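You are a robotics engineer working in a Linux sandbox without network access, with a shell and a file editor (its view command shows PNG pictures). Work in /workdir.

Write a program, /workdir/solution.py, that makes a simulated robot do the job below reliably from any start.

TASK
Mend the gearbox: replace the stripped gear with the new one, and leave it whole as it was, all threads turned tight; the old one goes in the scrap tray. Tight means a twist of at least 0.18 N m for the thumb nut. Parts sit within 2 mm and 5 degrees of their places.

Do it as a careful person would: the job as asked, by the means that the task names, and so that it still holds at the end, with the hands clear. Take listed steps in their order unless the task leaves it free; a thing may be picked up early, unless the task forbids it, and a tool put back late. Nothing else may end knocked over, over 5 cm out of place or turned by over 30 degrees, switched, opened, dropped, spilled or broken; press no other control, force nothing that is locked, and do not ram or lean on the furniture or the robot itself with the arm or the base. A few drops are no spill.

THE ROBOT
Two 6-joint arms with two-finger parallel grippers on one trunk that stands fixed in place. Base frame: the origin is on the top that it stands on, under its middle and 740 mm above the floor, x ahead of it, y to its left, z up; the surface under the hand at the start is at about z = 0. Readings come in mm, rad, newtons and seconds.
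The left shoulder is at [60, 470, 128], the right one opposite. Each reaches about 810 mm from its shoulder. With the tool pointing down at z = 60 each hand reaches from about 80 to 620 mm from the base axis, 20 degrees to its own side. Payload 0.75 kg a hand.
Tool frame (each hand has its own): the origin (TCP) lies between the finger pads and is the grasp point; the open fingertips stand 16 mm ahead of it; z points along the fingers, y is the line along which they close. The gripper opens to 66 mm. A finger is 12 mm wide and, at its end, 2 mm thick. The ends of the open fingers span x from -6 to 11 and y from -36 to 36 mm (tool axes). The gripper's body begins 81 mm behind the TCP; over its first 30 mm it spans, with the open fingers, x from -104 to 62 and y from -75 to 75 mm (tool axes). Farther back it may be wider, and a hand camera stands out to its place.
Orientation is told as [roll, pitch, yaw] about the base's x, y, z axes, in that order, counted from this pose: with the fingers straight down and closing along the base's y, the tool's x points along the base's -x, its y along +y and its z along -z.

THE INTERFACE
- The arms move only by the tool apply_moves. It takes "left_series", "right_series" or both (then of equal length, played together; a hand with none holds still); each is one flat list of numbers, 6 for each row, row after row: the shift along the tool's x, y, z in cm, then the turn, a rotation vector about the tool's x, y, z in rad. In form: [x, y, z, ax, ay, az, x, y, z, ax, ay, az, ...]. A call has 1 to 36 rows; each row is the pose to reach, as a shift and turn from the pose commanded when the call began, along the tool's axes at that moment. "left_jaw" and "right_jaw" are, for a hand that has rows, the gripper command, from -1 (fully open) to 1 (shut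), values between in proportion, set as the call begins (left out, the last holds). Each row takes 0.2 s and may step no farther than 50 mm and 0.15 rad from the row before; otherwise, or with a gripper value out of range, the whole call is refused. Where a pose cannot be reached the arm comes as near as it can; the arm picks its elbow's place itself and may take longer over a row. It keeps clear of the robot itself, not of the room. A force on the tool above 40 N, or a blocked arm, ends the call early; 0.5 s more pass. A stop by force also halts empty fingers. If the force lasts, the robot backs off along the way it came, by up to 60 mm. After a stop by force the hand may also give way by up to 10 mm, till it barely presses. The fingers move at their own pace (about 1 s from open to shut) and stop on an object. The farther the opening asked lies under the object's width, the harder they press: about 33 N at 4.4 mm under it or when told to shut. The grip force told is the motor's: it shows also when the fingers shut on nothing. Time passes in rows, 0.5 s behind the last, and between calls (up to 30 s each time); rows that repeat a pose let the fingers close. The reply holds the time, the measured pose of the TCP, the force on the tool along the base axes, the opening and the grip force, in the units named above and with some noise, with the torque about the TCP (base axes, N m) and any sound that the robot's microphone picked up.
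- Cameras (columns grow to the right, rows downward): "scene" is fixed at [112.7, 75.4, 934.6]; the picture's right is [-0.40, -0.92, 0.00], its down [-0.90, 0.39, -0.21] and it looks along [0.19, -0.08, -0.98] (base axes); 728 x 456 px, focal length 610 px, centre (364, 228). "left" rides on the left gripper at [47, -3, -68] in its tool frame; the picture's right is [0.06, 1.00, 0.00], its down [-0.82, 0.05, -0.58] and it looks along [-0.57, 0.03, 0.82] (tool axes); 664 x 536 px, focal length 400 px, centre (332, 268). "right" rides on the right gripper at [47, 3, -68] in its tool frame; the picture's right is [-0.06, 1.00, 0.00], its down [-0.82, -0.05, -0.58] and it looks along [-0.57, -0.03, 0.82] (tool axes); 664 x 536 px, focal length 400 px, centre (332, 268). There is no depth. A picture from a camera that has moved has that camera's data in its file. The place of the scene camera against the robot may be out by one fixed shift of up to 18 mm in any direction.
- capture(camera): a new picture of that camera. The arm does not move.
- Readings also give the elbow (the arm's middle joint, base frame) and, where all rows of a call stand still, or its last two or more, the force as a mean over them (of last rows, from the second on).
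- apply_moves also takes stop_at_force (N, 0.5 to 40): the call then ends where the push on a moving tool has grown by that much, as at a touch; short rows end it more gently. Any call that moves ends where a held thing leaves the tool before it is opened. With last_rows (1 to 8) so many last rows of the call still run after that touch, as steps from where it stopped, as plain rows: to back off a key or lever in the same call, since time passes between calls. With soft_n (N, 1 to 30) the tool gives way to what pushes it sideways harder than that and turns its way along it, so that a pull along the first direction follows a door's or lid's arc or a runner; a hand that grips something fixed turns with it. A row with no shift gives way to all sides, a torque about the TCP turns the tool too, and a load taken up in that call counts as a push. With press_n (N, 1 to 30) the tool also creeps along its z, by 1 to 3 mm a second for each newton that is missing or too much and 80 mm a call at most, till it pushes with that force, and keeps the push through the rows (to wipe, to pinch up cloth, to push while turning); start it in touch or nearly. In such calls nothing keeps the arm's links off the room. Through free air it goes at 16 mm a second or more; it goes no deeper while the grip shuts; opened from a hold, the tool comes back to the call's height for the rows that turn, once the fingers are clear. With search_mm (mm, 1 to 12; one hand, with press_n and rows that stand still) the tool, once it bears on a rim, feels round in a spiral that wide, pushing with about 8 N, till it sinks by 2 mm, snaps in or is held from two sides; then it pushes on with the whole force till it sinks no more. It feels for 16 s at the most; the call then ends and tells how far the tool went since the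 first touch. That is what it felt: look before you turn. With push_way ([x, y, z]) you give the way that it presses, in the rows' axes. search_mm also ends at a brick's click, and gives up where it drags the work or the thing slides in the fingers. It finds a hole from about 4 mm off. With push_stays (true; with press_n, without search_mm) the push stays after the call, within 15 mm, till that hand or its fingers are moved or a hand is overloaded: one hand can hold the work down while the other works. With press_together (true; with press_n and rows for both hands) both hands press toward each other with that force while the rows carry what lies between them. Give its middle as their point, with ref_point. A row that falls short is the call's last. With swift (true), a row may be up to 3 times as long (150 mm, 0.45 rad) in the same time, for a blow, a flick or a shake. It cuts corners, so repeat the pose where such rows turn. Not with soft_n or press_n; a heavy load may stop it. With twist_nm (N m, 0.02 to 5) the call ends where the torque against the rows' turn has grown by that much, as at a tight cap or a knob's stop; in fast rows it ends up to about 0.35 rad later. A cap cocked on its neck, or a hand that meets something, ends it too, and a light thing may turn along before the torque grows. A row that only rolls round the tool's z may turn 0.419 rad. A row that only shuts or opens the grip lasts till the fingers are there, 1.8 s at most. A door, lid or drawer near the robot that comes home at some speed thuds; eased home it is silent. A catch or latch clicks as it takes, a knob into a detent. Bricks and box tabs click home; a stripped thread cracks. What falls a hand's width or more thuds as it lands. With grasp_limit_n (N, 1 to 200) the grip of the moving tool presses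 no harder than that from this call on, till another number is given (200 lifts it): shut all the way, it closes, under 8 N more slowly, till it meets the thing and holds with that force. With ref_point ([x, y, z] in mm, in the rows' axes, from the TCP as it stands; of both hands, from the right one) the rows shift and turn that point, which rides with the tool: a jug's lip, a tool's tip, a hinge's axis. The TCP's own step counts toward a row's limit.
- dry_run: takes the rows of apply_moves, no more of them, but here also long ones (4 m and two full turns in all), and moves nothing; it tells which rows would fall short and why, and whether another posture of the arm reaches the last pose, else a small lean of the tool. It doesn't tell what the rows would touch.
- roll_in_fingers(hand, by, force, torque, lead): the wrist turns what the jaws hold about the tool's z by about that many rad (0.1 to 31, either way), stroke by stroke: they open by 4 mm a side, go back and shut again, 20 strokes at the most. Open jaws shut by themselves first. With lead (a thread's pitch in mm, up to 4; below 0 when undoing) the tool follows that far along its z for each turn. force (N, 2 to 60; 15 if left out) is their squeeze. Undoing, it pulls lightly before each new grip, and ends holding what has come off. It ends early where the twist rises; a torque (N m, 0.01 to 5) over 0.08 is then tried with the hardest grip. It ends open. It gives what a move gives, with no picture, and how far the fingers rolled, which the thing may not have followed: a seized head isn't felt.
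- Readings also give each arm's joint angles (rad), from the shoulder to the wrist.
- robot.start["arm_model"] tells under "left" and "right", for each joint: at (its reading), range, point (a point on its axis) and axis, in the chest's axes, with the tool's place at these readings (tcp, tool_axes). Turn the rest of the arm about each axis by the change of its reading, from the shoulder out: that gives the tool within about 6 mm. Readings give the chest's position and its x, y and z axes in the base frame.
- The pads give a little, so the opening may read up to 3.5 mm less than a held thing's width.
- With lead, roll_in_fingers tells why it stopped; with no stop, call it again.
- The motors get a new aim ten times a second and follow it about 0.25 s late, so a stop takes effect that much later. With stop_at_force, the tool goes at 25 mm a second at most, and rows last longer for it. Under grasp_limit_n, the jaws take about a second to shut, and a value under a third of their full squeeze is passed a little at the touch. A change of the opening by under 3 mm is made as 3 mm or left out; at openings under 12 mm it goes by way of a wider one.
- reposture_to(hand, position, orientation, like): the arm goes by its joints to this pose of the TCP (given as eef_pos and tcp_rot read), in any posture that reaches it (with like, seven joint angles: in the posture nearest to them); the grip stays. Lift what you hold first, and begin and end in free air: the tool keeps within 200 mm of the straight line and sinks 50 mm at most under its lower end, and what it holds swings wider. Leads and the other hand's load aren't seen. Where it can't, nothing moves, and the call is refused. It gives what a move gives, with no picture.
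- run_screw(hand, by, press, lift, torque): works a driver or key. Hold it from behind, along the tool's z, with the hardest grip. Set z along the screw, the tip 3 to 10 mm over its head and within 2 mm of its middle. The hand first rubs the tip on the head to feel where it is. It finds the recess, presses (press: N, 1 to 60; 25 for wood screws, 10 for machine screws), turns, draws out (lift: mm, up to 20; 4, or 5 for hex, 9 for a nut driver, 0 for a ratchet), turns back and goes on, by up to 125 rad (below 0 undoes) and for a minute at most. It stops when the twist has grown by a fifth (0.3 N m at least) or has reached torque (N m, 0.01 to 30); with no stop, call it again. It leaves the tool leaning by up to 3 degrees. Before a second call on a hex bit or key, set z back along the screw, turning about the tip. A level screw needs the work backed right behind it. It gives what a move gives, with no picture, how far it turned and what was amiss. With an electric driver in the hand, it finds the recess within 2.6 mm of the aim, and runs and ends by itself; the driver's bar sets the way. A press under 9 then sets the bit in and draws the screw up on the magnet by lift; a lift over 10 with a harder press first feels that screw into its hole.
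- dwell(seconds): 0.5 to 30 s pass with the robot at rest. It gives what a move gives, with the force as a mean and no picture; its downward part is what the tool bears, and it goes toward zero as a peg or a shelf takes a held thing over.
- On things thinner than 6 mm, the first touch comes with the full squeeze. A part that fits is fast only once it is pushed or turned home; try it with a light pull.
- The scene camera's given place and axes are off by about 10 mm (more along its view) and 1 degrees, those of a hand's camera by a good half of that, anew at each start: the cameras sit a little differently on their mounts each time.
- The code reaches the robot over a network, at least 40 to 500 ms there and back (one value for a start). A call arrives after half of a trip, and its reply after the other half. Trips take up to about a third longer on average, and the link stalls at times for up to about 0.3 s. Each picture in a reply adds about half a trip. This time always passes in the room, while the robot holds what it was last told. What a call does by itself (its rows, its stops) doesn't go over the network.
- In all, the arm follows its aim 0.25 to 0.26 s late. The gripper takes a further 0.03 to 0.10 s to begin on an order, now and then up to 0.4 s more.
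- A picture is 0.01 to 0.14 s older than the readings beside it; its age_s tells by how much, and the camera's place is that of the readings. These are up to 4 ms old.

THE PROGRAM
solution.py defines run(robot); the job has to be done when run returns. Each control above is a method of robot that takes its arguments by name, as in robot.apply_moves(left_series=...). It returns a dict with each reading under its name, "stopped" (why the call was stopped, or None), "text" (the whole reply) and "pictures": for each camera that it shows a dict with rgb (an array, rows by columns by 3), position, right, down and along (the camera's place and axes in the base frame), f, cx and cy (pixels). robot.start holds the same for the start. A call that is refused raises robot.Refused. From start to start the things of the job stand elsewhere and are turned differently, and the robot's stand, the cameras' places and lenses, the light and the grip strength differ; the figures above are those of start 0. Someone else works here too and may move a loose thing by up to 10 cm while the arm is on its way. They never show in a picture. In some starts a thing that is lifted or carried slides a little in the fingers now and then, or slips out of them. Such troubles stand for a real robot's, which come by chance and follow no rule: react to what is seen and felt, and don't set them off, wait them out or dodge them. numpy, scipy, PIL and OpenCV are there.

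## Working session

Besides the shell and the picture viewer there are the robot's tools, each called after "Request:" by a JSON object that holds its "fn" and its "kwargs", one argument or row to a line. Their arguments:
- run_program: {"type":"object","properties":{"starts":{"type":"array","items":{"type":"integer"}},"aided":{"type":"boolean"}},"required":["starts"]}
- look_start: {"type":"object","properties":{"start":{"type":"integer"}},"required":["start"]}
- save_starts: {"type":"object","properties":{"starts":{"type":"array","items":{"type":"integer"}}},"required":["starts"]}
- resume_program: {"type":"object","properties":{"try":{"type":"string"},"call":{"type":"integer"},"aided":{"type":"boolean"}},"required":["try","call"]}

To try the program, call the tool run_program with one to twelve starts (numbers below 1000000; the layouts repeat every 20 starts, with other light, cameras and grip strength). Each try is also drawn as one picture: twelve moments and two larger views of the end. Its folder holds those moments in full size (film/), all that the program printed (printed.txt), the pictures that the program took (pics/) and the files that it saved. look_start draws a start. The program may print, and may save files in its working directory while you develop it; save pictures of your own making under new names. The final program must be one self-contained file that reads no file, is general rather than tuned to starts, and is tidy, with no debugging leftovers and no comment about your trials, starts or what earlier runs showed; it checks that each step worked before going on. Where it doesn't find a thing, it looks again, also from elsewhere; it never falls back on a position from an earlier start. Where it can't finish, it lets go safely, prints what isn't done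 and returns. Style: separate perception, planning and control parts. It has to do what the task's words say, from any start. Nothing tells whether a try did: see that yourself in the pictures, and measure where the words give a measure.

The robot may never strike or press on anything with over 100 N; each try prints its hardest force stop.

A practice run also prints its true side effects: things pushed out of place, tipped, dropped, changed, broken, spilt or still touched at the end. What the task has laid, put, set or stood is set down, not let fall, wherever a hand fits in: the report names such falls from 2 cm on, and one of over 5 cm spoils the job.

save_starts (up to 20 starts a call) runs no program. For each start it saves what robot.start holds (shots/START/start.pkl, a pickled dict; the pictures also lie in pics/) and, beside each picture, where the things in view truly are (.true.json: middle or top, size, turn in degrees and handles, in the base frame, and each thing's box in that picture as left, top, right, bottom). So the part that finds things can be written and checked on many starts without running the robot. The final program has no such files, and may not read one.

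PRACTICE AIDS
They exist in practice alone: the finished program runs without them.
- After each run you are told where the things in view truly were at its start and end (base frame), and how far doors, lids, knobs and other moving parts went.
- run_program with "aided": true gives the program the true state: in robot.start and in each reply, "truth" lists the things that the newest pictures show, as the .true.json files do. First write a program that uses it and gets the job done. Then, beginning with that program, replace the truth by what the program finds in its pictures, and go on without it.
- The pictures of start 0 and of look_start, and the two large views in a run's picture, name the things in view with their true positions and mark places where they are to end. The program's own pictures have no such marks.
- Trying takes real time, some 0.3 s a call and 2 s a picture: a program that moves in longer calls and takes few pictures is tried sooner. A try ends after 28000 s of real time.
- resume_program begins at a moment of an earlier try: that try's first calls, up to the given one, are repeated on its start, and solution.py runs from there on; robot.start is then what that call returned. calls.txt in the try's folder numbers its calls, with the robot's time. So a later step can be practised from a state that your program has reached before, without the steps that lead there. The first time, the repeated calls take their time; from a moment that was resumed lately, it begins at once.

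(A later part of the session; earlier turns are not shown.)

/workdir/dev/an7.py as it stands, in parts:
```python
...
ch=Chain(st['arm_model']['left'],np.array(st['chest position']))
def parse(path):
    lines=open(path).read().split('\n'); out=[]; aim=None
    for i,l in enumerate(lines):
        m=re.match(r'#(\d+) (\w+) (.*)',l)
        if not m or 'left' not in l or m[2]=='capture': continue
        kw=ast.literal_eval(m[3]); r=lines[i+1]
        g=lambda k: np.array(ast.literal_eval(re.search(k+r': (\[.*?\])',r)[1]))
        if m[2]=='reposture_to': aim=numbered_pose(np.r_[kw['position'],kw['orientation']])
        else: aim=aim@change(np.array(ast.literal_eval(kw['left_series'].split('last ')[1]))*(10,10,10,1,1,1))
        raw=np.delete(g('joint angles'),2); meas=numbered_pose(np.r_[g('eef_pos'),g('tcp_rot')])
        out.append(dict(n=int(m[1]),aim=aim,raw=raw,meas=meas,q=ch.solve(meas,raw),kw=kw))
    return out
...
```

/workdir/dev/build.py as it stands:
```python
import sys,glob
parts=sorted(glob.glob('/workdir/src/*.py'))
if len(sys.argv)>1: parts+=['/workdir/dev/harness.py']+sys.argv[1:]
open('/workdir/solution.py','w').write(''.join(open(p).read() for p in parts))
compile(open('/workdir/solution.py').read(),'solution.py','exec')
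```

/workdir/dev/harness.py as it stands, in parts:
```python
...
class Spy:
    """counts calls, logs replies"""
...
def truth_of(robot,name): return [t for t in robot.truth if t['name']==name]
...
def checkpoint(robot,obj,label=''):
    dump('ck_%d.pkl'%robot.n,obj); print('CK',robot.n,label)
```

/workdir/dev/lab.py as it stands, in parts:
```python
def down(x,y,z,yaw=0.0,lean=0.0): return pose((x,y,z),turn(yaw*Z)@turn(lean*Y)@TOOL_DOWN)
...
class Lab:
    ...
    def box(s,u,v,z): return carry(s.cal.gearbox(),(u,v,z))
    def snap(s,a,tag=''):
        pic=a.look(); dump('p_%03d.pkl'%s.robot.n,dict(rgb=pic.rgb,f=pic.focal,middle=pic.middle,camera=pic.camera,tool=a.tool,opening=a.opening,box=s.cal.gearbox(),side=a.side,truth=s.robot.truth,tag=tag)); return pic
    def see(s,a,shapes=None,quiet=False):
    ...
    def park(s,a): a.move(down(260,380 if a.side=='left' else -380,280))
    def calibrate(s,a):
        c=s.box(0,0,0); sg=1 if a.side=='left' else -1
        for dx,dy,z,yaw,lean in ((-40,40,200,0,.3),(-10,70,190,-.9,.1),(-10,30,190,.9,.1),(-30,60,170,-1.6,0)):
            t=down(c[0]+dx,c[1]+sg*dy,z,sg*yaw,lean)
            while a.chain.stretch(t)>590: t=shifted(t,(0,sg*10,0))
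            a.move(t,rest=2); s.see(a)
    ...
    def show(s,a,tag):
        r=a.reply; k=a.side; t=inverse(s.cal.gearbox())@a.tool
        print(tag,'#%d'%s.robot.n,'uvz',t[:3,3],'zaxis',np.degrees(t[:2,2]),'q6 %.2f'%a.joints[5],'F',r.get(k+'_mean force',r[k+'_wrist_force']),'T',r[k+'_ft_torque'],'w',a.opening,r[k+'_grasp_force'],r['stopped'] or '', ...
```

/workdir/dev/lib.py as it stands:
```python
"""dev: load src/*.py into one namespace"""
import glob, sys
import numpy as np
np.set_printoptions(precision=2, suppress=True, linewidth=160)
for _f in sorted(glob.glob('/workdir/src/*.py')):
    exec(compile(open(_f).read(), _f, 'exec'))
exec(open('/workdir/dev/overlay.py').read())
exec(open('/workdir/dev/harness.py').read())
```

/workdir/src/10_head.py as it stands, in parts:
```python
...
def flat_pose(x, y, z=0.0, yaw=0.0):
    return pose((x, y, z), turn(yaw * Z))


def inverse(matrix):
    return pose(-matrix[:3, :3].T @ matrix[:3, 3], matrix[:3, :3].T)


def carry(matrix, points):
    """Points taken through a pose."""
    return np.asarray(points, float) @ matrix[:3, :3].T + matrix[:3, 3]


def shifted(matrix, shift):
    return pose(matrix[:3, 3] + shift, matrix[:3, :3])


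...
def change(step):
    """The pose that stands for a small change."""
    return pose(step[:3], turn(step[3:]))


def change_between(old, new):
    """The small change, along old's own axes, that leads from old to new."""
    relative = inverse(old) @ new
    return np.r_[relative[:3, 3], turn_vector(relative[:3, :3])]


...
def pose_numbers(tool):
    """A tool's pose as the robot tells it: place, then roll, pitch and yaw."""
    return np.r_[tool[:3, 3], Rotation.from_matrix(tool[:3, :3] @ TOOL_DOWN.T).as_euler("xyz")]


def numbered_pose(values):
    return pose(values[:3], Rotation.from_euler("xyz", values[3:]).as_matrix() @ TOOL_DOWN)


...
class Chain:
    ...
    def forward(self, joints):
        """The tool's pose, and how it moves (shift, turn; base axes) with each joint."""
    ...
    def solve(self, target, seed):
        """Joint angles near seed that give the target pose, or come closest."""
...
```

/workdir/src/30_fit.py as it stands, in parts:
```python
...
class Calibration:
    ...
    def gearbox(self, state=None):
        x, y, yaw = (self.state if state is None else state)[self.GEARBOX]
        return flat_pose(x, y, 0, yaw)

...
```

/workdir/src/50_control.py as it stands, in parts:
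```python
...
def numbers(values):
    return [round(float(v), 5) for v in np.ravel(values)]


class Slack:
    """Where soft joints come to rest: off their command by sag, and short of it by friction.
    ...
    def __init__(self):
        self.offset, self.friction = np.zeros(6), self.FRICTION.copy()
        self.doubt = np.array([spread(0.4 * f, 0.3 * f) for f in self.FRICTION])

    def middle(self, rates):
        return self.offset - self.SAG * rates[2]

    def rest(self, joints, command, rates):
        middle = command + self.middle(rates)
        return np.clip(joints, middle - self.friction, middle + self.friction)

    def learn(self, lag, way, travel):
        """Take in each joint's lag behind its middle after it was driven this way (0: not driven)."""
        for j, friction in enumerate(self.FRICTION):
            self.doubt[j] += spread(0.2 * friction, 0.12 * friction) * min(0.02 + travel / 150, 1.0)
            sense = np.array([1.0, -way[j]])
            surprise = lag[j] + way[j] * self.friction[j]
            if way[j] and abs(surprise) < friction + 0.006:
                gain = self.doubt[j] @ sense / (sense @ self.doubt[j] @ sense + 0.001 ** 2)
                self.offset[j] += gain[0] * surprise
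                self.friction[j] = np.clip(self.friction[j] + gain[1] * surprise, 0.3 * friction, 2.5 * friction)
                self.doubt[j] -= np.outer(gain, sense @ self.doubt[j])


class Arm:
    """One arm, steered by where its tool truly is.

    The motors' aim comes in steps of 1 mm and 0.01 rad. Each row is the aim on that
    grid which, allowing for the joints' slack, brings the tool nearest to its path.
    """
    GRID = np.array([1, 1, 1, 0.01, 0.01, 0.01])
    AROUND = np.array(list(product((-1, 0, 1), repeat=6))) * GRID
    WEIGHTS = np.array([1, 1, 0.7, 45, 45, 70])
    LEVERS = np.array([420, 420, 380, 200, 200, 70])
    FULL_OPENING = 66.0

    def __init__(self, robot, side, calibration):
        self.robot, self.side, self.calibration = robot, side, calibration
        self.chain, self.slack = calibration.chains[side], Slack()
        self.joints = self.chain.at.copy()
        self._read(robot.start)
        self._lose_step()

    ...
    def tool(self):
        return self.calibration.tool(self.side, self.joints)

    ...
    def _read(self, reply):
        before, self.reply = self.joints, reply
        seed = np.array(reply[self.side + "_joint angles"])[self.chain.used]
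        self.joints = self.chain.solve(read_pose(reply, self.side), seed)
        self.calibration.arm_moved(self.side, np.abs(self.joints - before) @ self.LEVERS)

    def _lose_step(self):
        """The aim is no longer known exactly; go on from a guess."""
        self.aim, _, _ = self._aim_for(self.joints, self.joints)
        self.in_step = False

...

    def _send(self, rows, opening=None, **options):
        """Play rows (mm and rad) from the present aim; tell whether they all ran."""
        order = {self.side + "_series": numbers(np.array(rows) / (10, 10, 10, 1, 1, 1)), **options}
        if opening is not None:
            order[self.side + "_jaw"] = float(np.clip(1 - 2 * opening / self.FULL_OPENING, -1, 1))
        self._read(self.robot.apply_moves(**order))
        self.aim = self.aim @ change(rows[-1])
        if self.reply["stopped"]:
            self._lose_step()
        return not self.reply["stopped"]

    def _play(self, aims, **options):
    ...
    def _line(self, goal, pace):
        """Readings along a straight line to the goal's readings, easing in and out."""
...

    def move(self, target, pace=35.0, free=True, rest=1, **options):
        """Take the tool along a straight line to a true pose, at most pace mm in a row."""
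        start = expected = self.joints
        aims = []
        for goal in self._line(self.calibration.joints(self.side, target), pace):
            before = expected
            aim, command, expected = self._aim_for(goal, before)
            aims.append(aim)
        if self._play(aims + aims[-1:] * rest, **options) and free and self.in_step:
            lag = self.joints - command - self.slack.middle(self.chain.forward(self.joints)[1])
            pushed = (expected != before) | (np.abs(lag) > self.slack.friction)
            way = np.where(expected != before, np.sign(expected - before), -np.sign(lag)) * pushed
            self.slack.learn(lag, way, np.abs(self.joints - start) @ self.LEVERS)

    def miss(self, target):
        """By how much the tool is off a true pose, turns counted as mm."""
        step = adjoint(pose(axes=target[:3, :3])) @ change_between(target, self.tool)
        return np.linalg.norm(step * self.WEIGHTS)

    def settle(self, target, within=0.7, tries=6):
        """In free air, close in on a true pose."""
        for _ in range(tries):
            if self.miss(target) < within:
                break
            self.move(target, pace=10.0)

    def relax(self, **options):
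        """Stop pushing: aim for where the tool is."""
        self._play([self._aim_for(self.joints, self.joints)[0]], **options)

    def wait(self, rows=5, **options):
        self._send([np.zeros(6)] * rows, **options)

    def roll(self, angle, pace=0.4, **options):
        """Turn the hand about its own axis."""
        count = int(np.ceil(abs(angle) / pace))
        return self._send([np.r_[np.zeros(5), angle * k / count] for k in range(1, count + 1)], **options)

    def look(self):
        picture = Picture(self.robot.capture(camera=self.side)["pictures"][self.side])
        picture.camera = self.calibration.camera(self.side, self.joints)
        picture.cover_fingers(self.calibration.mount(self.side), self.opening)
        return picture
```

```bash
cd /workdir; cat > dev/an8.py <<'E'
__name__='x'; exec(open('/workdir/dev/an7.py').read())
S=[parse(f'runs/{r}_start0/replies.txt') for r in ('008','009','010','011','012')]
def score(fn):
    rows=[[] for j in range(6)]
    for D in S:
      for p,d in zip(D[1:],D[2:]):
        c=ch.solve(fn(d['aim']),d['raw']); lag=d['raw']-c+Slack.SAG*ch.forward(c)[1][2]; dq=d['raw']-p['raw']
        for j in range(6):
            if abs(dq[j])>.003: rows[j].append((np.sign(dq[j]),lag[j]))
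    out=[]
    for r in rows:
        r=np.array(r); A=np.c_[np.ones(len(r)),r[:,0]]; x=np.linalg.lstsq(A,r[:,1],rcond=None)[0]; out.append(1.48*np.median(abs(r[:,1]-A@x))*1e3)
    return np.array(out)
print('none',score(lambda a:a))
for gp,gr in ((1e-6,.01),(1e-6,np.radians(.5)),(1,1e-6),(2,1e-6),(1,np.radians(.5))):
    g=np.r_[[gp]*3,[gr]*3]; print(gp,gr,score(lambda a:numbered_pose(np.round(pose_numbers(a)/g)*g)))
E
python3 dev/an8.py; grep -A1 -E '^#(10[7-9]|11[0-9]|13[0-9]) ' runs/012_start0/replies.txt | grep -v '^--' | sed -e 's/| wrist_force.*joint angles/ q/' -e "s/apply_moves {'left_series'://" | paste - - | cut -c1-260
```

```text
#107  '1 rows last [0.0, 0.0, 0.0, 0.0, 0.03, 0.0]'}	   t: 105.6 | eef_pos: [299.5, 223.3, 143.8] | tcp_rot: [-0.005, 0.016, -0.51]  q: [0.796, -0.002, 0.0, 1.859, 0.009, 1.299, 0.283]
#108  '2 rows last [0.0, 0.0, 0.0, 0.0, 0.003, 0.0]'}	   t: 106.6 | eef_pos: [299.0, 224.0, 144.3] | tcp_rot: [0.0, 0.027, -0.51]  q: [0.796, 0.002, 0.0, 1.854, 0.009, 1.312, 0.283]
#109  '2 rows last [0.0, 0.0, 0.0, 0.0, 0.003, 0.0]'}	   t: 107.5 | eef_pos: [299.2, 223.9, 144.3] | tcp_rot: [0.0, 0.027, -0.51]  q: [0.794, 0.002, 0.0, 1.852, 0.009, 1.312, 0.281]
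#110  '2 rows last [0.0, 0.0, 0.0, 0.0, 0.003, 0.0]'}	   t: 108.5 | eef_pos: [299.3, 223.9, 144.4] | tcp_rot: [0.0, 0.025, -0.51]  q: [0.794, 0.002, 0.0, 1.852, 0.009, 1.312, 0.281]
#111  '2 rows last [0.0, 0.0, 0.0, 0.0, 0.003, 0.0]'}	   t: 109.4 | eef_pos: [298.6, 224.2, 144.0] | tcp_rot: [-0.002, 0.035, -0.511]  q: [0.794, 0.005, 0.0, 1.85, 0.01, 1.319, 0.279]
#112  '2 rows last [0.0, 0.0, 0.0, 0.0, 0.003, 0.0]'}	   t: 110.4 | eef_pos: [298.7, 224.2, 144.1] | tcp_rot: [-0.002, 0.035, -0.511]  q: [0.794, 0.005, 0.0, 1.85, 0.01, 1.319, 0.279]
#113  '2 rows last [0.0, 0.0, 0.0, 0.0, 0.003, 0.0]'}	   t: 111.4 | eef_pos: [298.9, 224.1, 144.2] | tcp_rot: [-0.002, 0.033, -0.511]  q: [0.794, 0.005, 0.0, 1.848, 0.01, 1.319, 0.279]
#114  '2 rows last [0.0, 0.0, 0.0, 0.0, 0.003, 0.0]'}	   t: 112.3 | eef_pos: [299.0, 224.0, 143.9] | tcp_rot: [-0.002, 0.042, -0.513]  q: [0.792, 0.012, 0.0, 1.843, 0.014, 1.328, 0.274]
#115  '2 rows last [0.0, 0.0, 0.0, 0.0, 0.003, 0.0]'}	   t: 113.3 | eef_pos: [299.0, 223.9, 143.9] | tcp_rot: [-0.002, 0.042, -0.513]  q: [0.792, 0.012, 0.0, 1.843, 0.014, 1.328, 0.274]
#116  '2 rows last [0.0, 0.0, 0.0, 0.0, 0.003, 0.0]'}	   t: 114.2 | eef_pos: [299.1, 223.8, 143.9] | tcp_rot: [-0.002, 0.042, -0.513]  q: [0.792, 0.012, 0.0, 1.841, 0.014, 1.328, 0.274]
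#117  '2 rows last [0.0, 0.0, 0.0, 0.0, 0.003, 0.0]'}	   t: 115.2 | eef_pos: [299.4, 223.6, 144.3] | tcp_rot: [-0.001, 0.051, -0.512]  q: [0.791, 0.017, 0.0, 1.833, 0.017, 1.339, 0.274]
#118  '2 rows last [0.0, 0.0, 0.0, 0.0, 0.003, 0.0]'}	   t: 116.1 | eef_pos: [299.7, 223.6, 144.4] | tcp_rot: [-0.002, 0.049, -0.511]  q: [0.791, 0.017, 0.0, 1.833, 0.017, 1.339, 0.274]
#119  '2 rows last [0.0, 0.0, 0.0, 0.0, 0.007, 0.0]'}	   t: 117.1 | eef_pos: [299.8, 223.5, 144.3] | tcp_rot: [-0.001, 0.057, -0.513]  q: [0.789, 0.024, 0.0, 1.827, 0.019, 1.347, 0.271]
#130  '2 rows last [0.0, 0.0, 0.0, 0.0, 0.013, 0.0]'}	   t: 127.6 | eef_pos: [300.0, 223.8, 144.5] | tcp_rot: [0.0, 0.145, -0.513]  q: [0.777, 0.079, 0.0, 1.765, 0.038, 1.44, 0.255]
#131  '2 rows last [0.0, 0.0, 0.0, 0.0, 0.013, 0.0]'}	   t: 128.6 | eef_pos: [299.5, 223.5, 144.2] | tcp_rot: [0.0, 0.152, -0.513]  q: [0.777, 0.082, 0.0, 1.761, 0.04, 1.447, 0.255]
#132  '2 rows last [0.0, 0.0, 0.0, 0.0, 0.013, 0.0]'}	   t: 129.5 | eef_pos: [300.0, 223.2, 144.2] | tcp_rot: [-0.001, 0.171, -0.513]  q: [0.773, 0.096, 0.0, 1.745, 0.045, 1.466, 0.251]
#133  '2 rows last [0.0, 0.0, 0.0, 0.0, 0.013, 0.0]'}	   t: 130.5 | eef_pos: [300.5, 223.0, 144.2] | tcp_rot: [-0.002, 0.178, -0.511]  q: [0.771, 0.101, 0.0, 1.738, 0.049, 1.475, 0.25]
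#134  '2 rows last [0.0, 0.0, 0.0, 0.0, 0.013, 0.0]'}	   t: 131.4 | eef_pos: [300.6, 223.9, 144.1] | tcp_rot: [-0.002, 0.197, -0.513]  q: [0.766, 0.11, 0.0, 1.728, 0.052, 1.494, 0.244]
#135  '2 rows last [0.0, 0.0, 0.0, 0.0, 0.013, 0.0]'}	   t: 132.4 | eef_pos: [300.4, 223.9, 144.2] | tcp_rot: [-0.002, 0.204, -0.513]  q: [0.766, 0.115, 0.0, 1.723, 0.052, 1.501, 0.244]
#136  '2 rows last [0.0, 0.0, 0.0, 0.0, 0.013, 0.0]'}	   t: 133.3 | eef_pos: [300.2, 223.8, 144.2] | tcp_rot: [-0.002, 0.222, -0.513]  q: [0.764, 0.126, 0.0, 1.71, 0.056, 1.52, 0.241]
#137  '2 rows last [0.0, 0.0, 0.0, 0.0, 0.013, 0.0]'}	   t: 134.3 | eef_pos: [299.9, 224.0, 144.3] | tcp_rot: [-0.002, 0.229, -0.513]  q: [0.764, 0.131, 0.0, 1.707, 0.059, 1.527, 0.241]
#138  '2 rows last [0.0, 0.0, 0.0, 0.0, 0.013, 0.0]'}	   t: 135.2 | eef_pos: [299.6, 223.9, 144.4] | tcp_rot: [-0.003, 0.246, -0.515]  q: [0.763, 0.14, 0.0, 1.696, 0.063, 1.545, 0.239]
#139  '2 rows last [0.0, 0.0, 0.0, 0.0, 0.013, 0.0]'}	   t: 136.2 | eef_pos: [300.2, 223.4, 144.5] | tcp_rot: [-0.003, 0.253, -0.513]  q: [0.761, 0.147, 0.0, 1.688, 0.065, 1.552, 0.237]Traceback (most recent call last):
  File "/workdir/dev/an8.py", line 2, in <module>
    S=[parse(f'runs/{r}_start0/replies.txt') for r in ('008','009','010','011','012')]
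       ~~~~~^^^^^^^^^^^^^^^^^^^^^^^^^^^^^^^^
  File "<string>", line 14, in parse
  File "<string>", line 11, in <lambda>
TypeError: 'NoneType' object is not subscriptable
```

```bash
cd /workdir; sed -i "s/kw=ast.literal_eval(m\[3\]); r=lines\[i+1\]/kw=ast.literal_eval(m[3]); r=lines[i+1]\n        if 'REFUSED' in r: continue/" dev/an7.py; python3 dev/an8.py
```

```text
none [1.59 2.82 3.06 3.22 2.98 3.31]
1e-06 0.01 [1.65 3.8  4.18 3.05 4.87 4.57]
1e-06 0.008726646259971648 [1.77 3.4  3.64 3.43 4.1  4.49]
1 1e-06 [1.71 2.37 3.15 3.21 2.68 3.29]
2 1e-06 [2.57 3.56 3.72 3.2  3.4  3.79]
1 0.008726646259971648 [1.8  3.11 3.69 3.42 4.27 4.47]
```

```bash
cd /workdir; cat > dev/x2.py <<'E'
def run(robot):
    robot=Spy(robot); lab=Lab(robot); L,R=lab.arms['left'],lab.arms['right']
    lab.park(R); a=L; np.set_printoptions(precision=0)
    a.move(down(300,200,200,-.5)); A=a.aim.copy(); rng=np.random.default_rng(1)
    def lag(): 
        c=a.chain.solve(a.aim,a.joints); return (a.joints-c+Slack.SAG*a.chain.forward(c)[1][2])*1e3
    for mode in ('same','vary','wiggle','holds','onerow'):
        out=[]
        for k in range(8):
            a._play([A])
            B=A@change(np.r_[np.array([0,10,20])+(mode!='same')*rng.uniform(-3,3,3),np.array([.03,0,0])+(mode!='same')*rng.uniform(-.005,.005,3)])
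            mid=A@change(change_between(A,B)/2)
            rows={'wiggle':[mid,B,B@change(np.r_[0,0,0,0,0,.05]),B,B],'holds':[mid]+[B]*8,'onerow':[B]}.get(mode,[mid,B,B])
            a._play(rows); out.append(lag())
        out=np.array(out); print(mode,'sd',out.std(0).round(1).tolist()); print(out.T[1:5].round().astype(int).tolist())
E
python3 dev/build.py dev/lab.py dev/x2.py
```

```text
(no output)
```

Request:
{"fn": "run_program", "kwargs": {
  "starts": [0],
  "aided": true
}}

```text
start 0: the program ran to its end; ended at 95 s after 84 calls; force stops 0; side effects: none; picture: runs/013_start0/film.png
truly, at the start (base frame, mm): gearbox housing middle [326.0, 35.0, 58.0], turned -100.0 degrees; new gear middle [167.0, 261.0, 16.0], turned -119.0 degrees; blue gear middle [312.0, 48.0, 65.0], turned -100.0 degrees; red gear middle [305.0, 10.0, 73.0], turned -100.0 degrees; bridge bar middle [312.0, 48.0, 89.0], turned -100.0 degrees; thumb nut middle [328.0, 141.0, 100.0], turned -100.0 degrees; thumb nut middle [296.0, -45.0, 100.0], turned -100.0 degrees; stripped gear middle [318.0, 86.0, 57.0], turned -100.0 degrees; scrap top [324.0, -168.0, 14.0], turned -90.0 degrees; scrap tray middle [324.0, -168.0, 23.0], turned -90.0 degrees; repair board middle [325.0, 100.0, 9.0], turned -90.0 degrees; gearbox leaflet middle [581.0, 70.0, 133.0], turned -89.0 degrees; duster middle [374.0, -421.0, 16.0], its own corners [[296.0, -471.0, 1.0], [269.0, -395.0, 10.0], [463.0, -411.0, 1.0], [377.0, -510.0, 4.0]], 30% lying open
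truly, at the end (base frame, mm): gearbox housing middle [326.0, 35.0, 58.0], turned -100.0 degrees; new gear middle [167.0, 261.0, 16.0], turned -119.0 degrees; blue gear middle [312.0, 48.0, 65.0], turned -100.0 degrees; red gear middle [305.0, 10.0, 73.0], turned -100.0 degrees; bridge bar middle [312.0, 48.0, 89.0], turned -100.0 degrees; thumb nut middle [328.0, 141.0, 100.0], turned -100.0 degrees; thumb nut middle [296.0, -45.0, 100.0], turned -100.0 degrees; stripped gear middle [318.0, 86.0, 57.0], turned -100.0 degrees; scrap top [324.0, -168.0, 14.0], turned -90.0 degrees; repair board middle [325.0, 100.0, 9.0], turned -90.0 degrees; duster middle [374.0, -421.0, 16.0], its own corners [[296.0, -471.0, 1.0], [269.0, -395.0, 10.0], [463.0, -411.0, 1.0], [377.0, -510.0, 4.0]], 30% lying open; gearbox leaflet middle [581.0, 70.0, 133.0], turned -89.0 degrees; scrap tray middle [324.0, -168.0, 23.0], turned -90.0 degrees; orange club t-shirt middle [350.0, 613.0, 39.0], its own corners (two of the hem, then the upper outer ends) [[355.0, 694.0, 6.0], [373.0, 618.0, 5.0], [252.0, 597.0, 5.0], [423.0, 674.0, 7.0]], the middle of its top edge [298.0, 521.0, 6.0], 17% lying open; laundry tub middle [340.0, 622.0, 45.0], turned 180.0 degrees
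fingers left 0.98 [-0.97  1.19 -0.36]
fingers right 0.97 [ 6.96  1.82 -5.58]
same sd [1.4, 2.2, 3.4, 1.3, 3.3, 1.7]
[[8, 7, 8, 5, 3, 3, 2, 4], [-9, -7, -14, -3, -5, -7, -8, -11], [-2, -3, -4, -2, -4, -5, -3, -6], [4, 5, 9, -2, 3, 4, -1, 5]]
vary sd [1.7, 4.7, 3.4, 1.9, 3.4, 2.1]
[[0, -8, -6, 1, 9, 4, 2, 1], [-8, -7, -16, -13, -11, -5, -5, -9], [-1, -2, -5, -3, -4, -5, -4, -8], [0, 1, 11, 5, 6, 2, 0, 3]]
wiggle sd [1.4, 5.8, 0.6, 1.3, 1.6, 2.4]
[[-6, 6, 9, 1, 3, -8, 7, 4], [-7, -8, -8, -8, -9, -9, -8, -8], [-1, -1, 0, -4, -3, -2, -2, 1], [-1, 2, -1, 0, 2, 2, 3, 4]]
holds sd [1.1, 5.7, 2.3, 1.7, 2.5, 2.4]
[[1, 8, -8, 2, -6, -3, 8, 4], [-9, -10, -14, -5, -9, -12, -11, -9], [-3, -5, -4, -4, -1, -7, -6, -3], [6, 5, 7, -1, 7, 5, 3, 3]]
onerow sd [1.8, 6.4, 2.2, 2.0, 2.8, 3.5]
[[-1, -11, 6, -6, -10, -3, -9, 7], [-11, -9, -9, -11, -4, -9, -7, -10], [-2, -3, -5, -8, -4, -7, -6, -4], [4, 6, 3, 10, 1, 3, 6, 6]]
```

```bash
cd /workdir; cat > dev/x2.py <<'E'
def run(robot):
    robot=Spy(robot); lab=Lab(robot); L,R=lab.arms['left'],lab.arms['right']
    lab.park(R); a=L; np.set_printoptions(precision=0)
    a.move(down(300,200,200,-.5)); A=a.aim.copy(); rng=np.random.default_rng(1)
    def lag(): 
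        c=a.chain.solve(a.aim,a.joints); return (a.joints-c+Slack.SAG*a.chain.forward(c)[1][2])*1e3
    def W(B,w): return B@change(np.r_[0,0,0,0,0,w])
    for mode in range(6):
        out=[]
        for k in range(9):
            a._play([A])
            B=A@change(np.r_[np.array([-20,10,20])+rng.uniform(-3,3,3),np.array([.03,0,0])+rng.uniform(-.005,.005,3)])
            m=lambda s:A@change(change_between(A,B)*s)
            rows=[[m(.5),B,W(B,.05),B,B],[m(.5),W(B,.03),B,B],[m(.5),m(.9),B,W(B,.012),B,W(B,.012),B],[m(.5),W(m(.9),-.03),W(B,.03),W(B,-.03),B],[m(.5),m(.85),m(.95),m(.98),B,B],[m(.5),m(.85),W(B,.14),B,B]][mode]
            a._play(rows); out.append(lag())
        out=np.array(out); print(mode,'sd',out.std(0).round(1).tolist(),'mean',out.mean(0).round(1).tolist())
E
python3 dev/build.py dev/lab.py dev/x2.py
```

```text
(no output)
```

Request:
{"fn": "run_program", "kwargs": {
  "starts": [0],
  "aided": true
}}

```text
start 0: the program ran to its end; ended at 138 s after 112 calls; force stops 0; side effects: none; picture: runs/014_start0/film.png
truly, at the start (base frame, mm): gearbox housing middle [326.0, 35.0, 58.0], turned -100.0 degrees; new gear middle [167.0, 261.0, 16.0], turned -119.0 degrees; blue gear middle [312.0, 48.0, 65.0], turned -100.0 degrees; red gear middle [305.0, 10.0, 73.0], turned -100.0 degrees; bridge bar middle [312.0, 48.0, 89.0], turned -100.0 degrees; thumb nut middle [328.0, 141.0, 100.0], turned -100.0 degrees; thumb nut middle [296.0, -45.0, 100.0], turned -100.0 degrees; stripped gear middle [318.0, 86.0, 57.0], turned -100.0 degrees; scrap top [324.0, -168.0, 14.0], turned -90.0 degrees; scrap tray middle [324.0, -168.0, 23.0], turned -90.0 degrees; repair board middle [325.0, 100.0, 9.0], turned -90.0 degrees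; gearbox leaflet middle [581.0, 70.0, 133.0], turned -89.0 degrees; duster middle [374.0, -421.0, 16.0], its own corners [[296.0, -471.0, 1.0], [269.0, -395.0, 10.0], [463.0, -411.0, 1.0], [377.0, -510.0, 4.0]], 30% lying open
truly, at the end (base frame, mm): gearbox housing middle [326.0, 35.0, 58.0], turned -100.0 degrees; new gear middle [167.0, 261.0, 16.0], turned -119.0 degrees; blue gear middle [312.0, 48.0, 65.0], turned -100.0 degrees; red gear middle [305.0, 10.0, 73.0], turned -100.0 degrees; bridge bar middle [312.0, 48.0, 89.0], turned -100.0 degrees; thumb nut middle [328.0, 141.0, 100.0], turned -100.0 degrees; thumb nut middle [296.0, -45.0, 100.0], turned -100.0 degrees; stripped gear middle [318.0, 86.0, 57.0], turned -100.0 degrees; scrap top [324.0, -168.0, 14.0], turned -90.0 degrees; repair board middle [325.0, 100.0, 9.0], turned -90.0 degrees; duster middle [374.0, -421.0, 16.0], its own corners [[296.0, -471.0, 1.0], [269.0, -395.0, 10.0], [463.0, -411.0, 1.0], [377.0, -510.0, 4.0]], 30% lying open; gearbox leaflet middle [581.0, 70.0, 133.0], turned -89.0 degrees; scrap tray middle [324.0, -168.0, 23.0], turned -90.0 degrees; orange club t-shirt middle [350.0, 613.0, 39.0], its own corners (two of the hem, then the upper outer ends) [[355.0, 694.0, 6.0], [373.0, 618.0, 5.0], [252.0, 597.0, 5.0], [423.0, 674.0, 7.0]], the middle of its top edge [298.0, 521.0, 6.0], 17% lying open
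fingers left 0.98 [-0.97  1.19 -0.36]
fingers right 0.97 [ 6.96  1.82 -5.58]
0 sd [1.5, 2.5, 4.3, 1.8, 2.6, 2.2] mean [5.7, -10.8, 1.1, -0.8, 0.7, -5.9]
1 sd [1.2, 1.9, 5.3, 1.1, 1.6, 1.5] mean [5.5, -9.9, -2.7, -2.5, 3.5, -6.0]
2 sd [1.0, 1.4, 4.8, 2.0, 1.8, 3.1] mean [6.1, -9.0, -1.7, -1.8, 1.6, -2.8]
3 sd [1.0, 1.7, 4.1, 0.9, 1.7, 2.3] mean [6.1, -9.3, -2.2, -0.2, 1.4, 7.9]
4 sd [2.3, 1.3, 4.0, 1.9, 1.3, 2.4] mean [8.1, -10.7, 1.4, -3.1, 3.1, 8.5]
5 sd [1.3, 2.3, 6.4, 1.8, 2.0, 2.6] mean [5.6, -9.8, -0.0, -1.4, 1.9, -7.0]
```

```bash
cd /workdir; python3 - <<'E'
p='/workdir/src/50_control.py'; s=open(p).read()
a=s.index('class Arm:'); b=s.index('    def __init__(self, robot, side, calibration)')
s=s[:a]+'''class Arm:
    """One arm, steered by where its tool truly is, with commands that allow for the joints' slack."""
    WEIGHTS = np.array([1, 1, 0.6, 45, 45, 60])         # what a miss in each direction counts, in mm
    LEVERS = np.array([420, 420, 380, 200, 200, 60])    # how far each joint moves the tool, roughly
    FULL_OPENING = 66.0

'''+s[b:]
a=s.index('    def _lose_step'); b=s.index('    def _send')
s=s[:a]+'''    def _command_for(self, goal, way):
        return goal + way * self.slack.friction - self.slack.middle(self.chain.forward(goal)[1])

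    def _aim_for(self, goal, way=0):
        return self.chain.forward(self._command_for(goal, way))[0]

    def _lose_step(self):
        """The aim is no longer known exactly; go on from a guess."""
        self.aim, self.in_step = self._aim_for(self.joints), False

    def regain_step(self):
        """In free air, give the aim anew in absolute terms."""
        aim, like = self._aim_for(self.joints), np.zeros(7)
        like[self.chain.used] = self.joints
        values = numbers(pose_numbers(aim))
        self._read(self.robot.reposture_to(hand=self.side, position=values[:3], orientation=values[3:],
                                           like=numbers(like)))
        self.aim, self.in_step = aim, True

'''+s[b:]
a=s.index('    def move('); b=s.index('    def miss(')
s=s[:a]+'''    def _follow(self, path, free=True, shake=0.0, rest=1, **options):
        """Drive the joints along a path of readings. In free air, learn from where they end."""
        start, anchor, way, aims = self.joints, self.joints.copy(), np.zeros(6), []
        for joints in path:
            driven = np.abs(joints - anchor) * self.LEVERS > 0.25
            way[driven], anchor[driven] = np.sign(joints - anchor)[driven], joints[driven]
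            aims.append(self._aim_for(np.where(way, joints, anchor), way))
        if shake:
            way[5] = way[5] or 1
            last = self._aim_for(path[-1], way)
            aims[-1:] = [last @ flat_pose(0, 0, 0, side * way[5] * shake) for side in (1, -1, 0)]
        if self._play(aims + aims[-1:] * rest, **options) and free and self.in_step:
            lag = self.joints - path[-1] + way * -self.slack.friction
            pushed = np.where(way, way, -np.sign(lag) * (np.abs(lag) > self.slack.friction))
            self.slack.learn(lag, pushed, np.abs(self.joints - start) @ self.LEVERS)

    def move(self, target, pace=35.0, **options):
        """Take the tool along a straight line to a true pose, at most pace mm in a row."""
        self._follow(self._line(self.calibration.joints(self.side, target), pace), **options)

    def nudge(self, target, **options):
        """Make a small correction, with the wrist alone where that does about as well."""
        rates = self.chain.forward(self.joints)[1] * self.WEIGHTS[:, None]
        wanted = rates @ (self.calibration.joints(self.side, target, self.joints) - self.joints)
        choices = []
        for large in product((False, True), repeat=3):
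            used, step = np.array([*large, True, True, True]), np.zeros(6)
            step[used] = np.linalg.lstsq(rates[:, used], wanted, rcond=None)[0]
            choices.append((np.sum((rates @ step - wanted) ** 2) + 0.3 * sum(large), step))
        step = min(choices, key=lambda choice: choice[0])[1]
        self._follow([self.joints + step] * 2, **options)

'''+s[b:]
s=s.replace("self.move(target, pace=10.0)","self.nudge(target)").replace("self._play([self._aim_for(self.joints, self.joints)[0]], **options)","self._play([self._aim_for(self.joints)], **options)")
a=s.index('    def rest(self'); b=s.index('    def learn(self, lag')
s=s[:a]+s[b:]
open(p,'w').write(s)
E
cat > dev/x3.py <<'E'
def run(robot):
    robot=Spy(robot); lab=Lab(robot); L,R=lab.arms['left'],lab.arms['right']
    lab.park(R); a=L
    for shake in (0,.02):
      rng=np.random.default_rng(0); E=[]
      for k in range(8):
        t=down(rng.uniform(220,370),rng.uniform(60,250),rng.uniform(165,190),rng.uniform(-1.5,.5))
        for dz in (0,-20):
            t=shifted(t,(0,0,dz)); out=[]
            for i in range(4):
                if i==0: a.move(t,pace=35 if dz==0 else 10,shake=shake)
                else: a.nudge(t,shake=shake)
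                e=a.tool[:3,3]-t[:3,3]; w=np.degrees(change_between(t,a.tool)[3:]); out.append((np.hypot(*e[:2]),abs(e[2]),np.hypot(*w[:2]),abs(w[2])))
            E.append(out)
      E=np.array(E); print(shake,'rms',np.sqrt((E**2).mean(0)).T.round(2).tolist(),'\n max',E.max(0).T.round(1).tolist(),'off',(a.slack.offset*1e3).round(),'F',(a.slack.friction*1e3).round())
E
python3 dev/build.py dev/lab.py dev/x3.py
```

```text
(no output)
```

Request:
{"fn": "run_program", "kwargs": {
  "starts": [0],
  "aided": true
}}

```text
start 0: the program ran to its end; ended at 215 s after 131 calls; force stops 0; side effects: none; picture: runs/015_start0/film.png
truly, at the start (base frame, mm): gearbox housing middle [326.0, 35.0, 58.0], turned -100.0 degrees; new gear middle [167.0, 261.0, 16.0], turned -119.0 degrees; blue gear middle [312.0, 48.0, 65.0], turned -100.0 degrees; red gear middle [305.0, 10.0, 73.0], turned -100.0 degrees; bridge bar middle [312.0, 48.0, 89.0], turned -100.0 degrees; thumb nut middle [328.0, 141.0, 100.0], turned -100.0 degrees; thumb nut middle [296.0, -45.0, 100.0], turned -100.0 degrees; stripped gear middle [318.0, 86.0, 57.0], turned -100.0 degrees; scrap top [324.0, -168.0, 14.0], turned -90.0 degrees; scrap tray middle [324.0, -168.0, 23.0], turned -90.0 degrees; repair board middle [325.0, 100.0, 9.0], turned -90.0 degrees; gearbox leaflet middle [581.0, 70.0, 133.0], turned -89.0 degrees; duster middle [374.0, -421.0, 16.0], its own corners [[296.0, -471.0, 1.0], [269.0, -395.0, 10.0], [463.0, -411.0, 1.0], [377.0, -510.0, 4.0]], 30% lying open
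truly, at the end (base frame, mm): gearbox housing middle [326.0, 35.0, 58.0], turned -100.0 degrees; new gear middle [167.0, 261.0, 16.0], turned -119.0 degrees; blue gear middle [312.0, 48.0, 65.0], turned -100.0 degrees; red gear middle [305.0, 10.0, 73.0], turned -100.0 degrees; bridge bar middle [312.0, 48.0, 89.0], turned -100.0 degrees; thumb nut middle [328.0, 141.0, 100.0], turned -100.0 degrees; thumb nut middle [296.0, -45.0, 100.0], turned -100.0 degrees; stripped gear middle [318.0, 86.0, 57.0], turned -100.0 degrees; scrap top [324.0, -168.0, 14.0], turned -90.0 degrees; repair board middle [325.0, 100.0, 9.0], turned -90.0 degrees; gearbox leaflet middle [581.0, 70.0, 133.0], turned -89.0 degrees; duster middle [374.0, -421.0, 16.0], its own corners [[296.0, -471.0, 1.0], [269.0, -395.0, 10.0], [463.0, -411.0, 1.0], [377.0, -510.0, 4.0]], 30% lying open; scrap tray middle [324.0, -168.0, 23.0], turned -90.0 degrees; orange club t-shirt middle [350.0, 613.0, 39.0], its own corners (two of the hem, then the upper outer ends) [[355.0, 694.0, 6.0], [373.0, 618.0, 5.0], [252.0, 597.0, 5.0], [423.0, 674.0, 7.0]], the middle of its top edge [298.0, 521.0, 6.0], 17% lying open
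fingers left 0.98 [-0.97  1.19 -0.36]
fingers right 0.97 [ 6.96  1.82 -5.58]
0 rms [[1.21, 0.77, 0.63, 0.57], [1.24, 0.84, 0.79, 0.53], [0.26, 0.35, 0.32, 0.28], [0.17, 0.2, 0.15, 0.12]] 
 max [[2.3, 1.2, 1.2, 0.9], [2.8, 2.5, 2.0, 1.0], [0.4, 0.6, 0.7, 0.5], [0.4, 0.6, 0.3, 0.2]] off [ 0. -2. -2. -0.  0.  1.] F [6. 8. 7. 2. 2. 6.]
0.02 rms [[0.95, 0.65, 0.52, 0.74], [0.96, 0.37, 0.49, 0.51], [0.22, 0.35, 0.34, 0.36], [0.46, 0.31, 0.27, 0.23]] 
 max [[1.5, 1.1, 1.0, 1.6], [1.9, 0.8, 1.2, 1.1], [0.5, 0.7, 0.6, 0.6], [0.9, 0.6, 0.6, 0.4]] off [ 1. -3. -0. -1.  0.  8.] F [ 5. 11.  2.  1.  2.  2.]
```

```bash
cd /workdir
python3 - <<'E'
p='/workdir/src/50_control.py'; s=open(p).read()
a=s.index('        if shake:'); b=s.index('        if self._play(aims + aims')
s=s[:a]+s[b:]
s=s.replace("free=True, shake=0.0, rest=1","free=True, rest=1")
s=s.replace("lag = self.joints - path[-1] + way * -self.slack.friction","lag = self.joints - np.where(way, path[-1], anchor) - way * self.slack.friction")
a=s.index('    def roll('); b=s.index('    def look(')
s=s[:a]+'''    def roll(self, angle, first=(), pace=0.4, **options):
        """Turn the hand about its own axis, after going through the aims in first."""
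        aims = list(first) or [self.aim]
        count = int(np.ceil(abs(angle) / pace))
        aims = list(first) + [aims[-1] @ flat_pose(0, 0, 0, angle * k / count) for k in range(1, count + 1)]
        return self._send([change_between(self.aim, aim) for aim in aims], **options)

'''+s[b:]
open(p,'w').write(s)
E
cat >> dev/lab.py <<'E'
def with_roll(a,t,q6):
    q=a.calibration.joints(a.side,t); q[5]=q6; return a.calibration.tool(a.side,q)
def aim_at(a,t):
    g=a.calibration.joints(a.side,t,a.joints); return a._aim_for(g,np.sign(g-a.joints)*(np.abs(g-a.joints)*a.LEVERS>.25))
E
cat > dev/x4.py <<'E'
def run(robot):
    robot=Spy(robot); lab=Lab(robot); L,R=lab.arms['left'],lab.arms['right']
    lab.park(L); lab.calibrate(R); lab.park(R); lab.calibrate(L)
    a=L; n=lab.box(-94,0,0)
    t=with_roll(a,down(n[0],n[1],135),-2.9); a.move(t,opening=38); a.settle(t); lab.see(a); n=lab.box(-94,0,0)
    t=with_roll(a,down(n[0],n[1],113),-2.9); a.move(t,pace=10); a.settle(t); lab.see(a); lab.show(a,'at nut')
    checkpoint(robot,lab,'at nut')
    a.relax(opening=0,grasp_limit_n=200); a.wait(5); lab.show(a,'shut'); q0=a.joints[5]; out=[]
    for k in range(10):
        a.roll(-.015); out.append('%.0f:%.2f'%((a.joints[5]-q0)*1e3,a.reply['left_ft_torque'][2]))
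    print(*out)
    a.roll(a.joints[5]-2.9)
    for k in range(16):
        z0=a.tool[2,3]; a._play([aim_at(a,shifted(a.tool,3*Z))]*2); dz=a.tool[2,3]-z0
        lab.snap(a); nut=truth_of(robot,'thumb nut')[0]; print(k,'dz %.1f'%dz,nut['centre'],nut['yaw'],'uvz',carry(inverse(lab.cal.gearbox()),a.tool[:3,3]).round(1),'q6 %.2f'%a.joints[5],a.opening,a.reply['left_wrist_force'][2])
        if dz>2.2: break
        a.relax(); a.roll(5.8,first=[a.aim]*3,opening=34)
        t=with_roll(a,down(n[0],n[1],113+k),-2.9); a.settle(t,within=1)
        a.roll(-5.8,first=[a._aim_for(a.joints)]*4,opening=0)
    checkpoint(robot,lab,'off')
    a.move(shifted(a.tool,25*Z),pace=8,free=False); lab.show(a,'lifted'); lab.snap(a)
    checkpoint(robot,lab,'lifted')
E
python3 dev/build.py dev/lab.py dev/x4.py
```

```text
(no output)
```

Request:
{"fn": "run_program", "kwargs": {
  "starts": [0],
  "aided": true
}}

```text
start 0: the program ran to its end; ended at 180 s after 97 calls; force stops 0; side effects: gb nut is still touched; picture: runs/016_start0/film.png
truly, at the start (base frame, mm): gearbox housing middle [326.0, 35.0, 58.0], turned -100.0 degrees; new gear middle [167.0, 261.0, 16.0], turned -119.0 degrees; blue gear middle [312.0, 48.0, 65.0], turned -100.0 degrees; red gear middle [305.0, 10.0, 73.0], turned -100.0 degrees; bridge bar middle [312.0, 48.0, 89.0], turned -100.0 degrees; thumb nut middle [328.0, 141.0, 100.0], turned -100.0 degrees; thumb nut middle [296.0, -45.0, 100.0], turned -100.0 degrees; stripped gear middle [318.0, 86.0, 57.0], turned -100.0 degrees; scrap top [324.0, -168.0, 14.0], turned -90.0 degrees; scrap tray middle [324.0, -168.0, 23.0], turned -90.0 degrees; repair board middle [325.0, 100.0, 9.0], turned -90.0 degrees; gearbox leaflet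 middle [581.0, 70.0, 133.0], turned -89.0 degrees; duster middle [374.0, -421.0, 16.0], its own corners [[296.0, -471.0, 1.0], [269.0, -395.0, 10.0], [463.0, -411.0, 1.0], [377.0, -510.0, 4.0]], 30% lying open
truly, at the end (base frame, mm): gearbox housing middle [325.0, 36.0, 58.0], turned -99.0 degrees; new gear middle [167.0, 261.0, 16.0], turned -119.0 degrees; blue gear middle [310.0, 49.0, 65.0], turned -99.0 degrees; red gear middle [304.0, 10.0, 73.0], turned -99.0 degrees; bridge bar middle [310.0, 49.0, 89.0], turned -99.0 degrees; thumb nut middle [324.0, 142.0, 133.0], turned 6.0 degrees; thumb nut middle [296.0, -44.0, 100.0], turned -99.0 degrees; stripped gear middle [316.0, 87.0, 57.0], turned -99.0 degrees; scrap top [324.0, -168.0, 14.0], turned -90.0 degrees; repair board middle [325.0, 100.0, 9.0], turned -90.0 degrees; gearbox leaflet middle [581.0, 70.0, 133.0], turned -89.0 degrees; duster middle [374.0, -421.0, 16.0], its own corners [[296.0, -471.0, 1.0], [269.0, -395.0, 10.0], [463.0, -411.0, 1.0], [377.0, -510.0, 4.0]], 30% lying open; scrap tray middle [324.0, -168.0, 23.0], turned -90.0 degrees
fingers left 0.98 [-0.97  1.19 -0.36]
fingers right 0.97 [ 6.96  1.82 -5.58]
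see 5 right 0.92 n315 c4.8 [-19.91 -14.5    8.68  -1.26   4.13   3.45]
see 7 right 0.95 n546 c3.1 [ 0.48  0.27 -1.    0.05 -0.11  0.16]
see 9 right 0.96 n348 c1.7 [ 1.12  0.68 -0.    0.1  -0.23 -0.04]
see 11 right 0.94 n450 c1.3 [ 0.2  -0.55 -0.28 -0.06 -0.06  0.02]
see 14 left 0.94 n455 c3.4 [-2.33  9.4  -3.1   2.54  1.14 -0.56]
see 16 left 0.95 n443 c1.1 [-0.63 -0.56 -0.15 -0.15  0.23  0.12]
see 18 left 0.96 n376 c1.5 [-0.9   0.05 -0.28 -0.09  0.15 -0.04]
see 20 left 0.94 n583 c1.6 [-0.48 -0.21 -0.39  0.03  0.15 -0.04]
see 23 left 0.91 n252 c5.4 [-0.77 -0.35  0.23 -0.2  -0.05 -0.01]
see 26 left 0.90 n222 c0.7 [ 0.09  0.1   0.08 -0.05 -0.01  0.03]
at nut #26 uvz [-93.6   -0.18 113.38] zaxis [-0.02  0.27] q6 -2.90 F [0.54, -0.45, -0.18] T [0.02, -0.01, 0.03] w 38.1 0.0  []
CK 26 at nut
shut #28 uvz [-93.8    0.31 113.37] zaxis [0.06 0.42] q6 -2.90 F [2.01, -1.84, 1.1] T [0.18, 0.03, 0.0] w 24.1 33.1  []
6:-0.19 19:-0.12 38:-0.11 48:-0.10 65:-0.15 82:-0.12 94:-0.11 116:-0.12 124:-0.14 147:-0.15
0 dz 0.4 [326.0, 141.0, 101.0] -128.0 uvz [-94.3  -1.  114.8] q6 2.90 24.1 -13.5
1 dz 0.1 [325.0, 142.0, 102.0] -156.0 uvz [-93.9  -2.2 114.7] q6 2.89 24.1 -13.8
2 dz 0.1 [324.0, 142.0, 103.0] 175.0 uvz [-93.9  -2.5 113.4] q6 2.90 24.1 -12.8
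3 dz 0.0 [324.0, 142.0, 104.0] 146.0 uvz [-91.8  -1.  116.7] q6 2.90 23.3 -9.5
4 dz -0.0 [324.0, 142.0, 105.0] 117.0 uvz [-91.9  -1.1 116.5] q6 2.90 23.3 -9.1
5 dz -0.0 [324.0, 142.0, 106.0] 89.0 uvz [-93.   -2.1 117.3] q6 2.90 23.7 -11.6
6 dz 1.6 [324.0, 142.0, 108.0] 60.0 uvz [-92.7  -2.3 120. ] q6 2.90 23.7 -3.1
7 dz 2.0 [324.0, 142.0, 108.0] 33.0 uvz [-92.7  -2.  120.5] q6 2.90 23.3 -3.3
8 dz 2.7 [324.0, 142.0, 109.0] 6.0 uvz [-92.5  -1.7 123.7] q6 2.89 23.3 -3.8
CK 95 off
lifted #96 uvz [-92.3   -1.66 147.9 ] zaxis [0.06 0.04] q6 2.89 F [0.5, -0.3, -2.8] T [-0.05, -0.03, 0.03] w 23.3 33.1  []
CK 97 lifted
```

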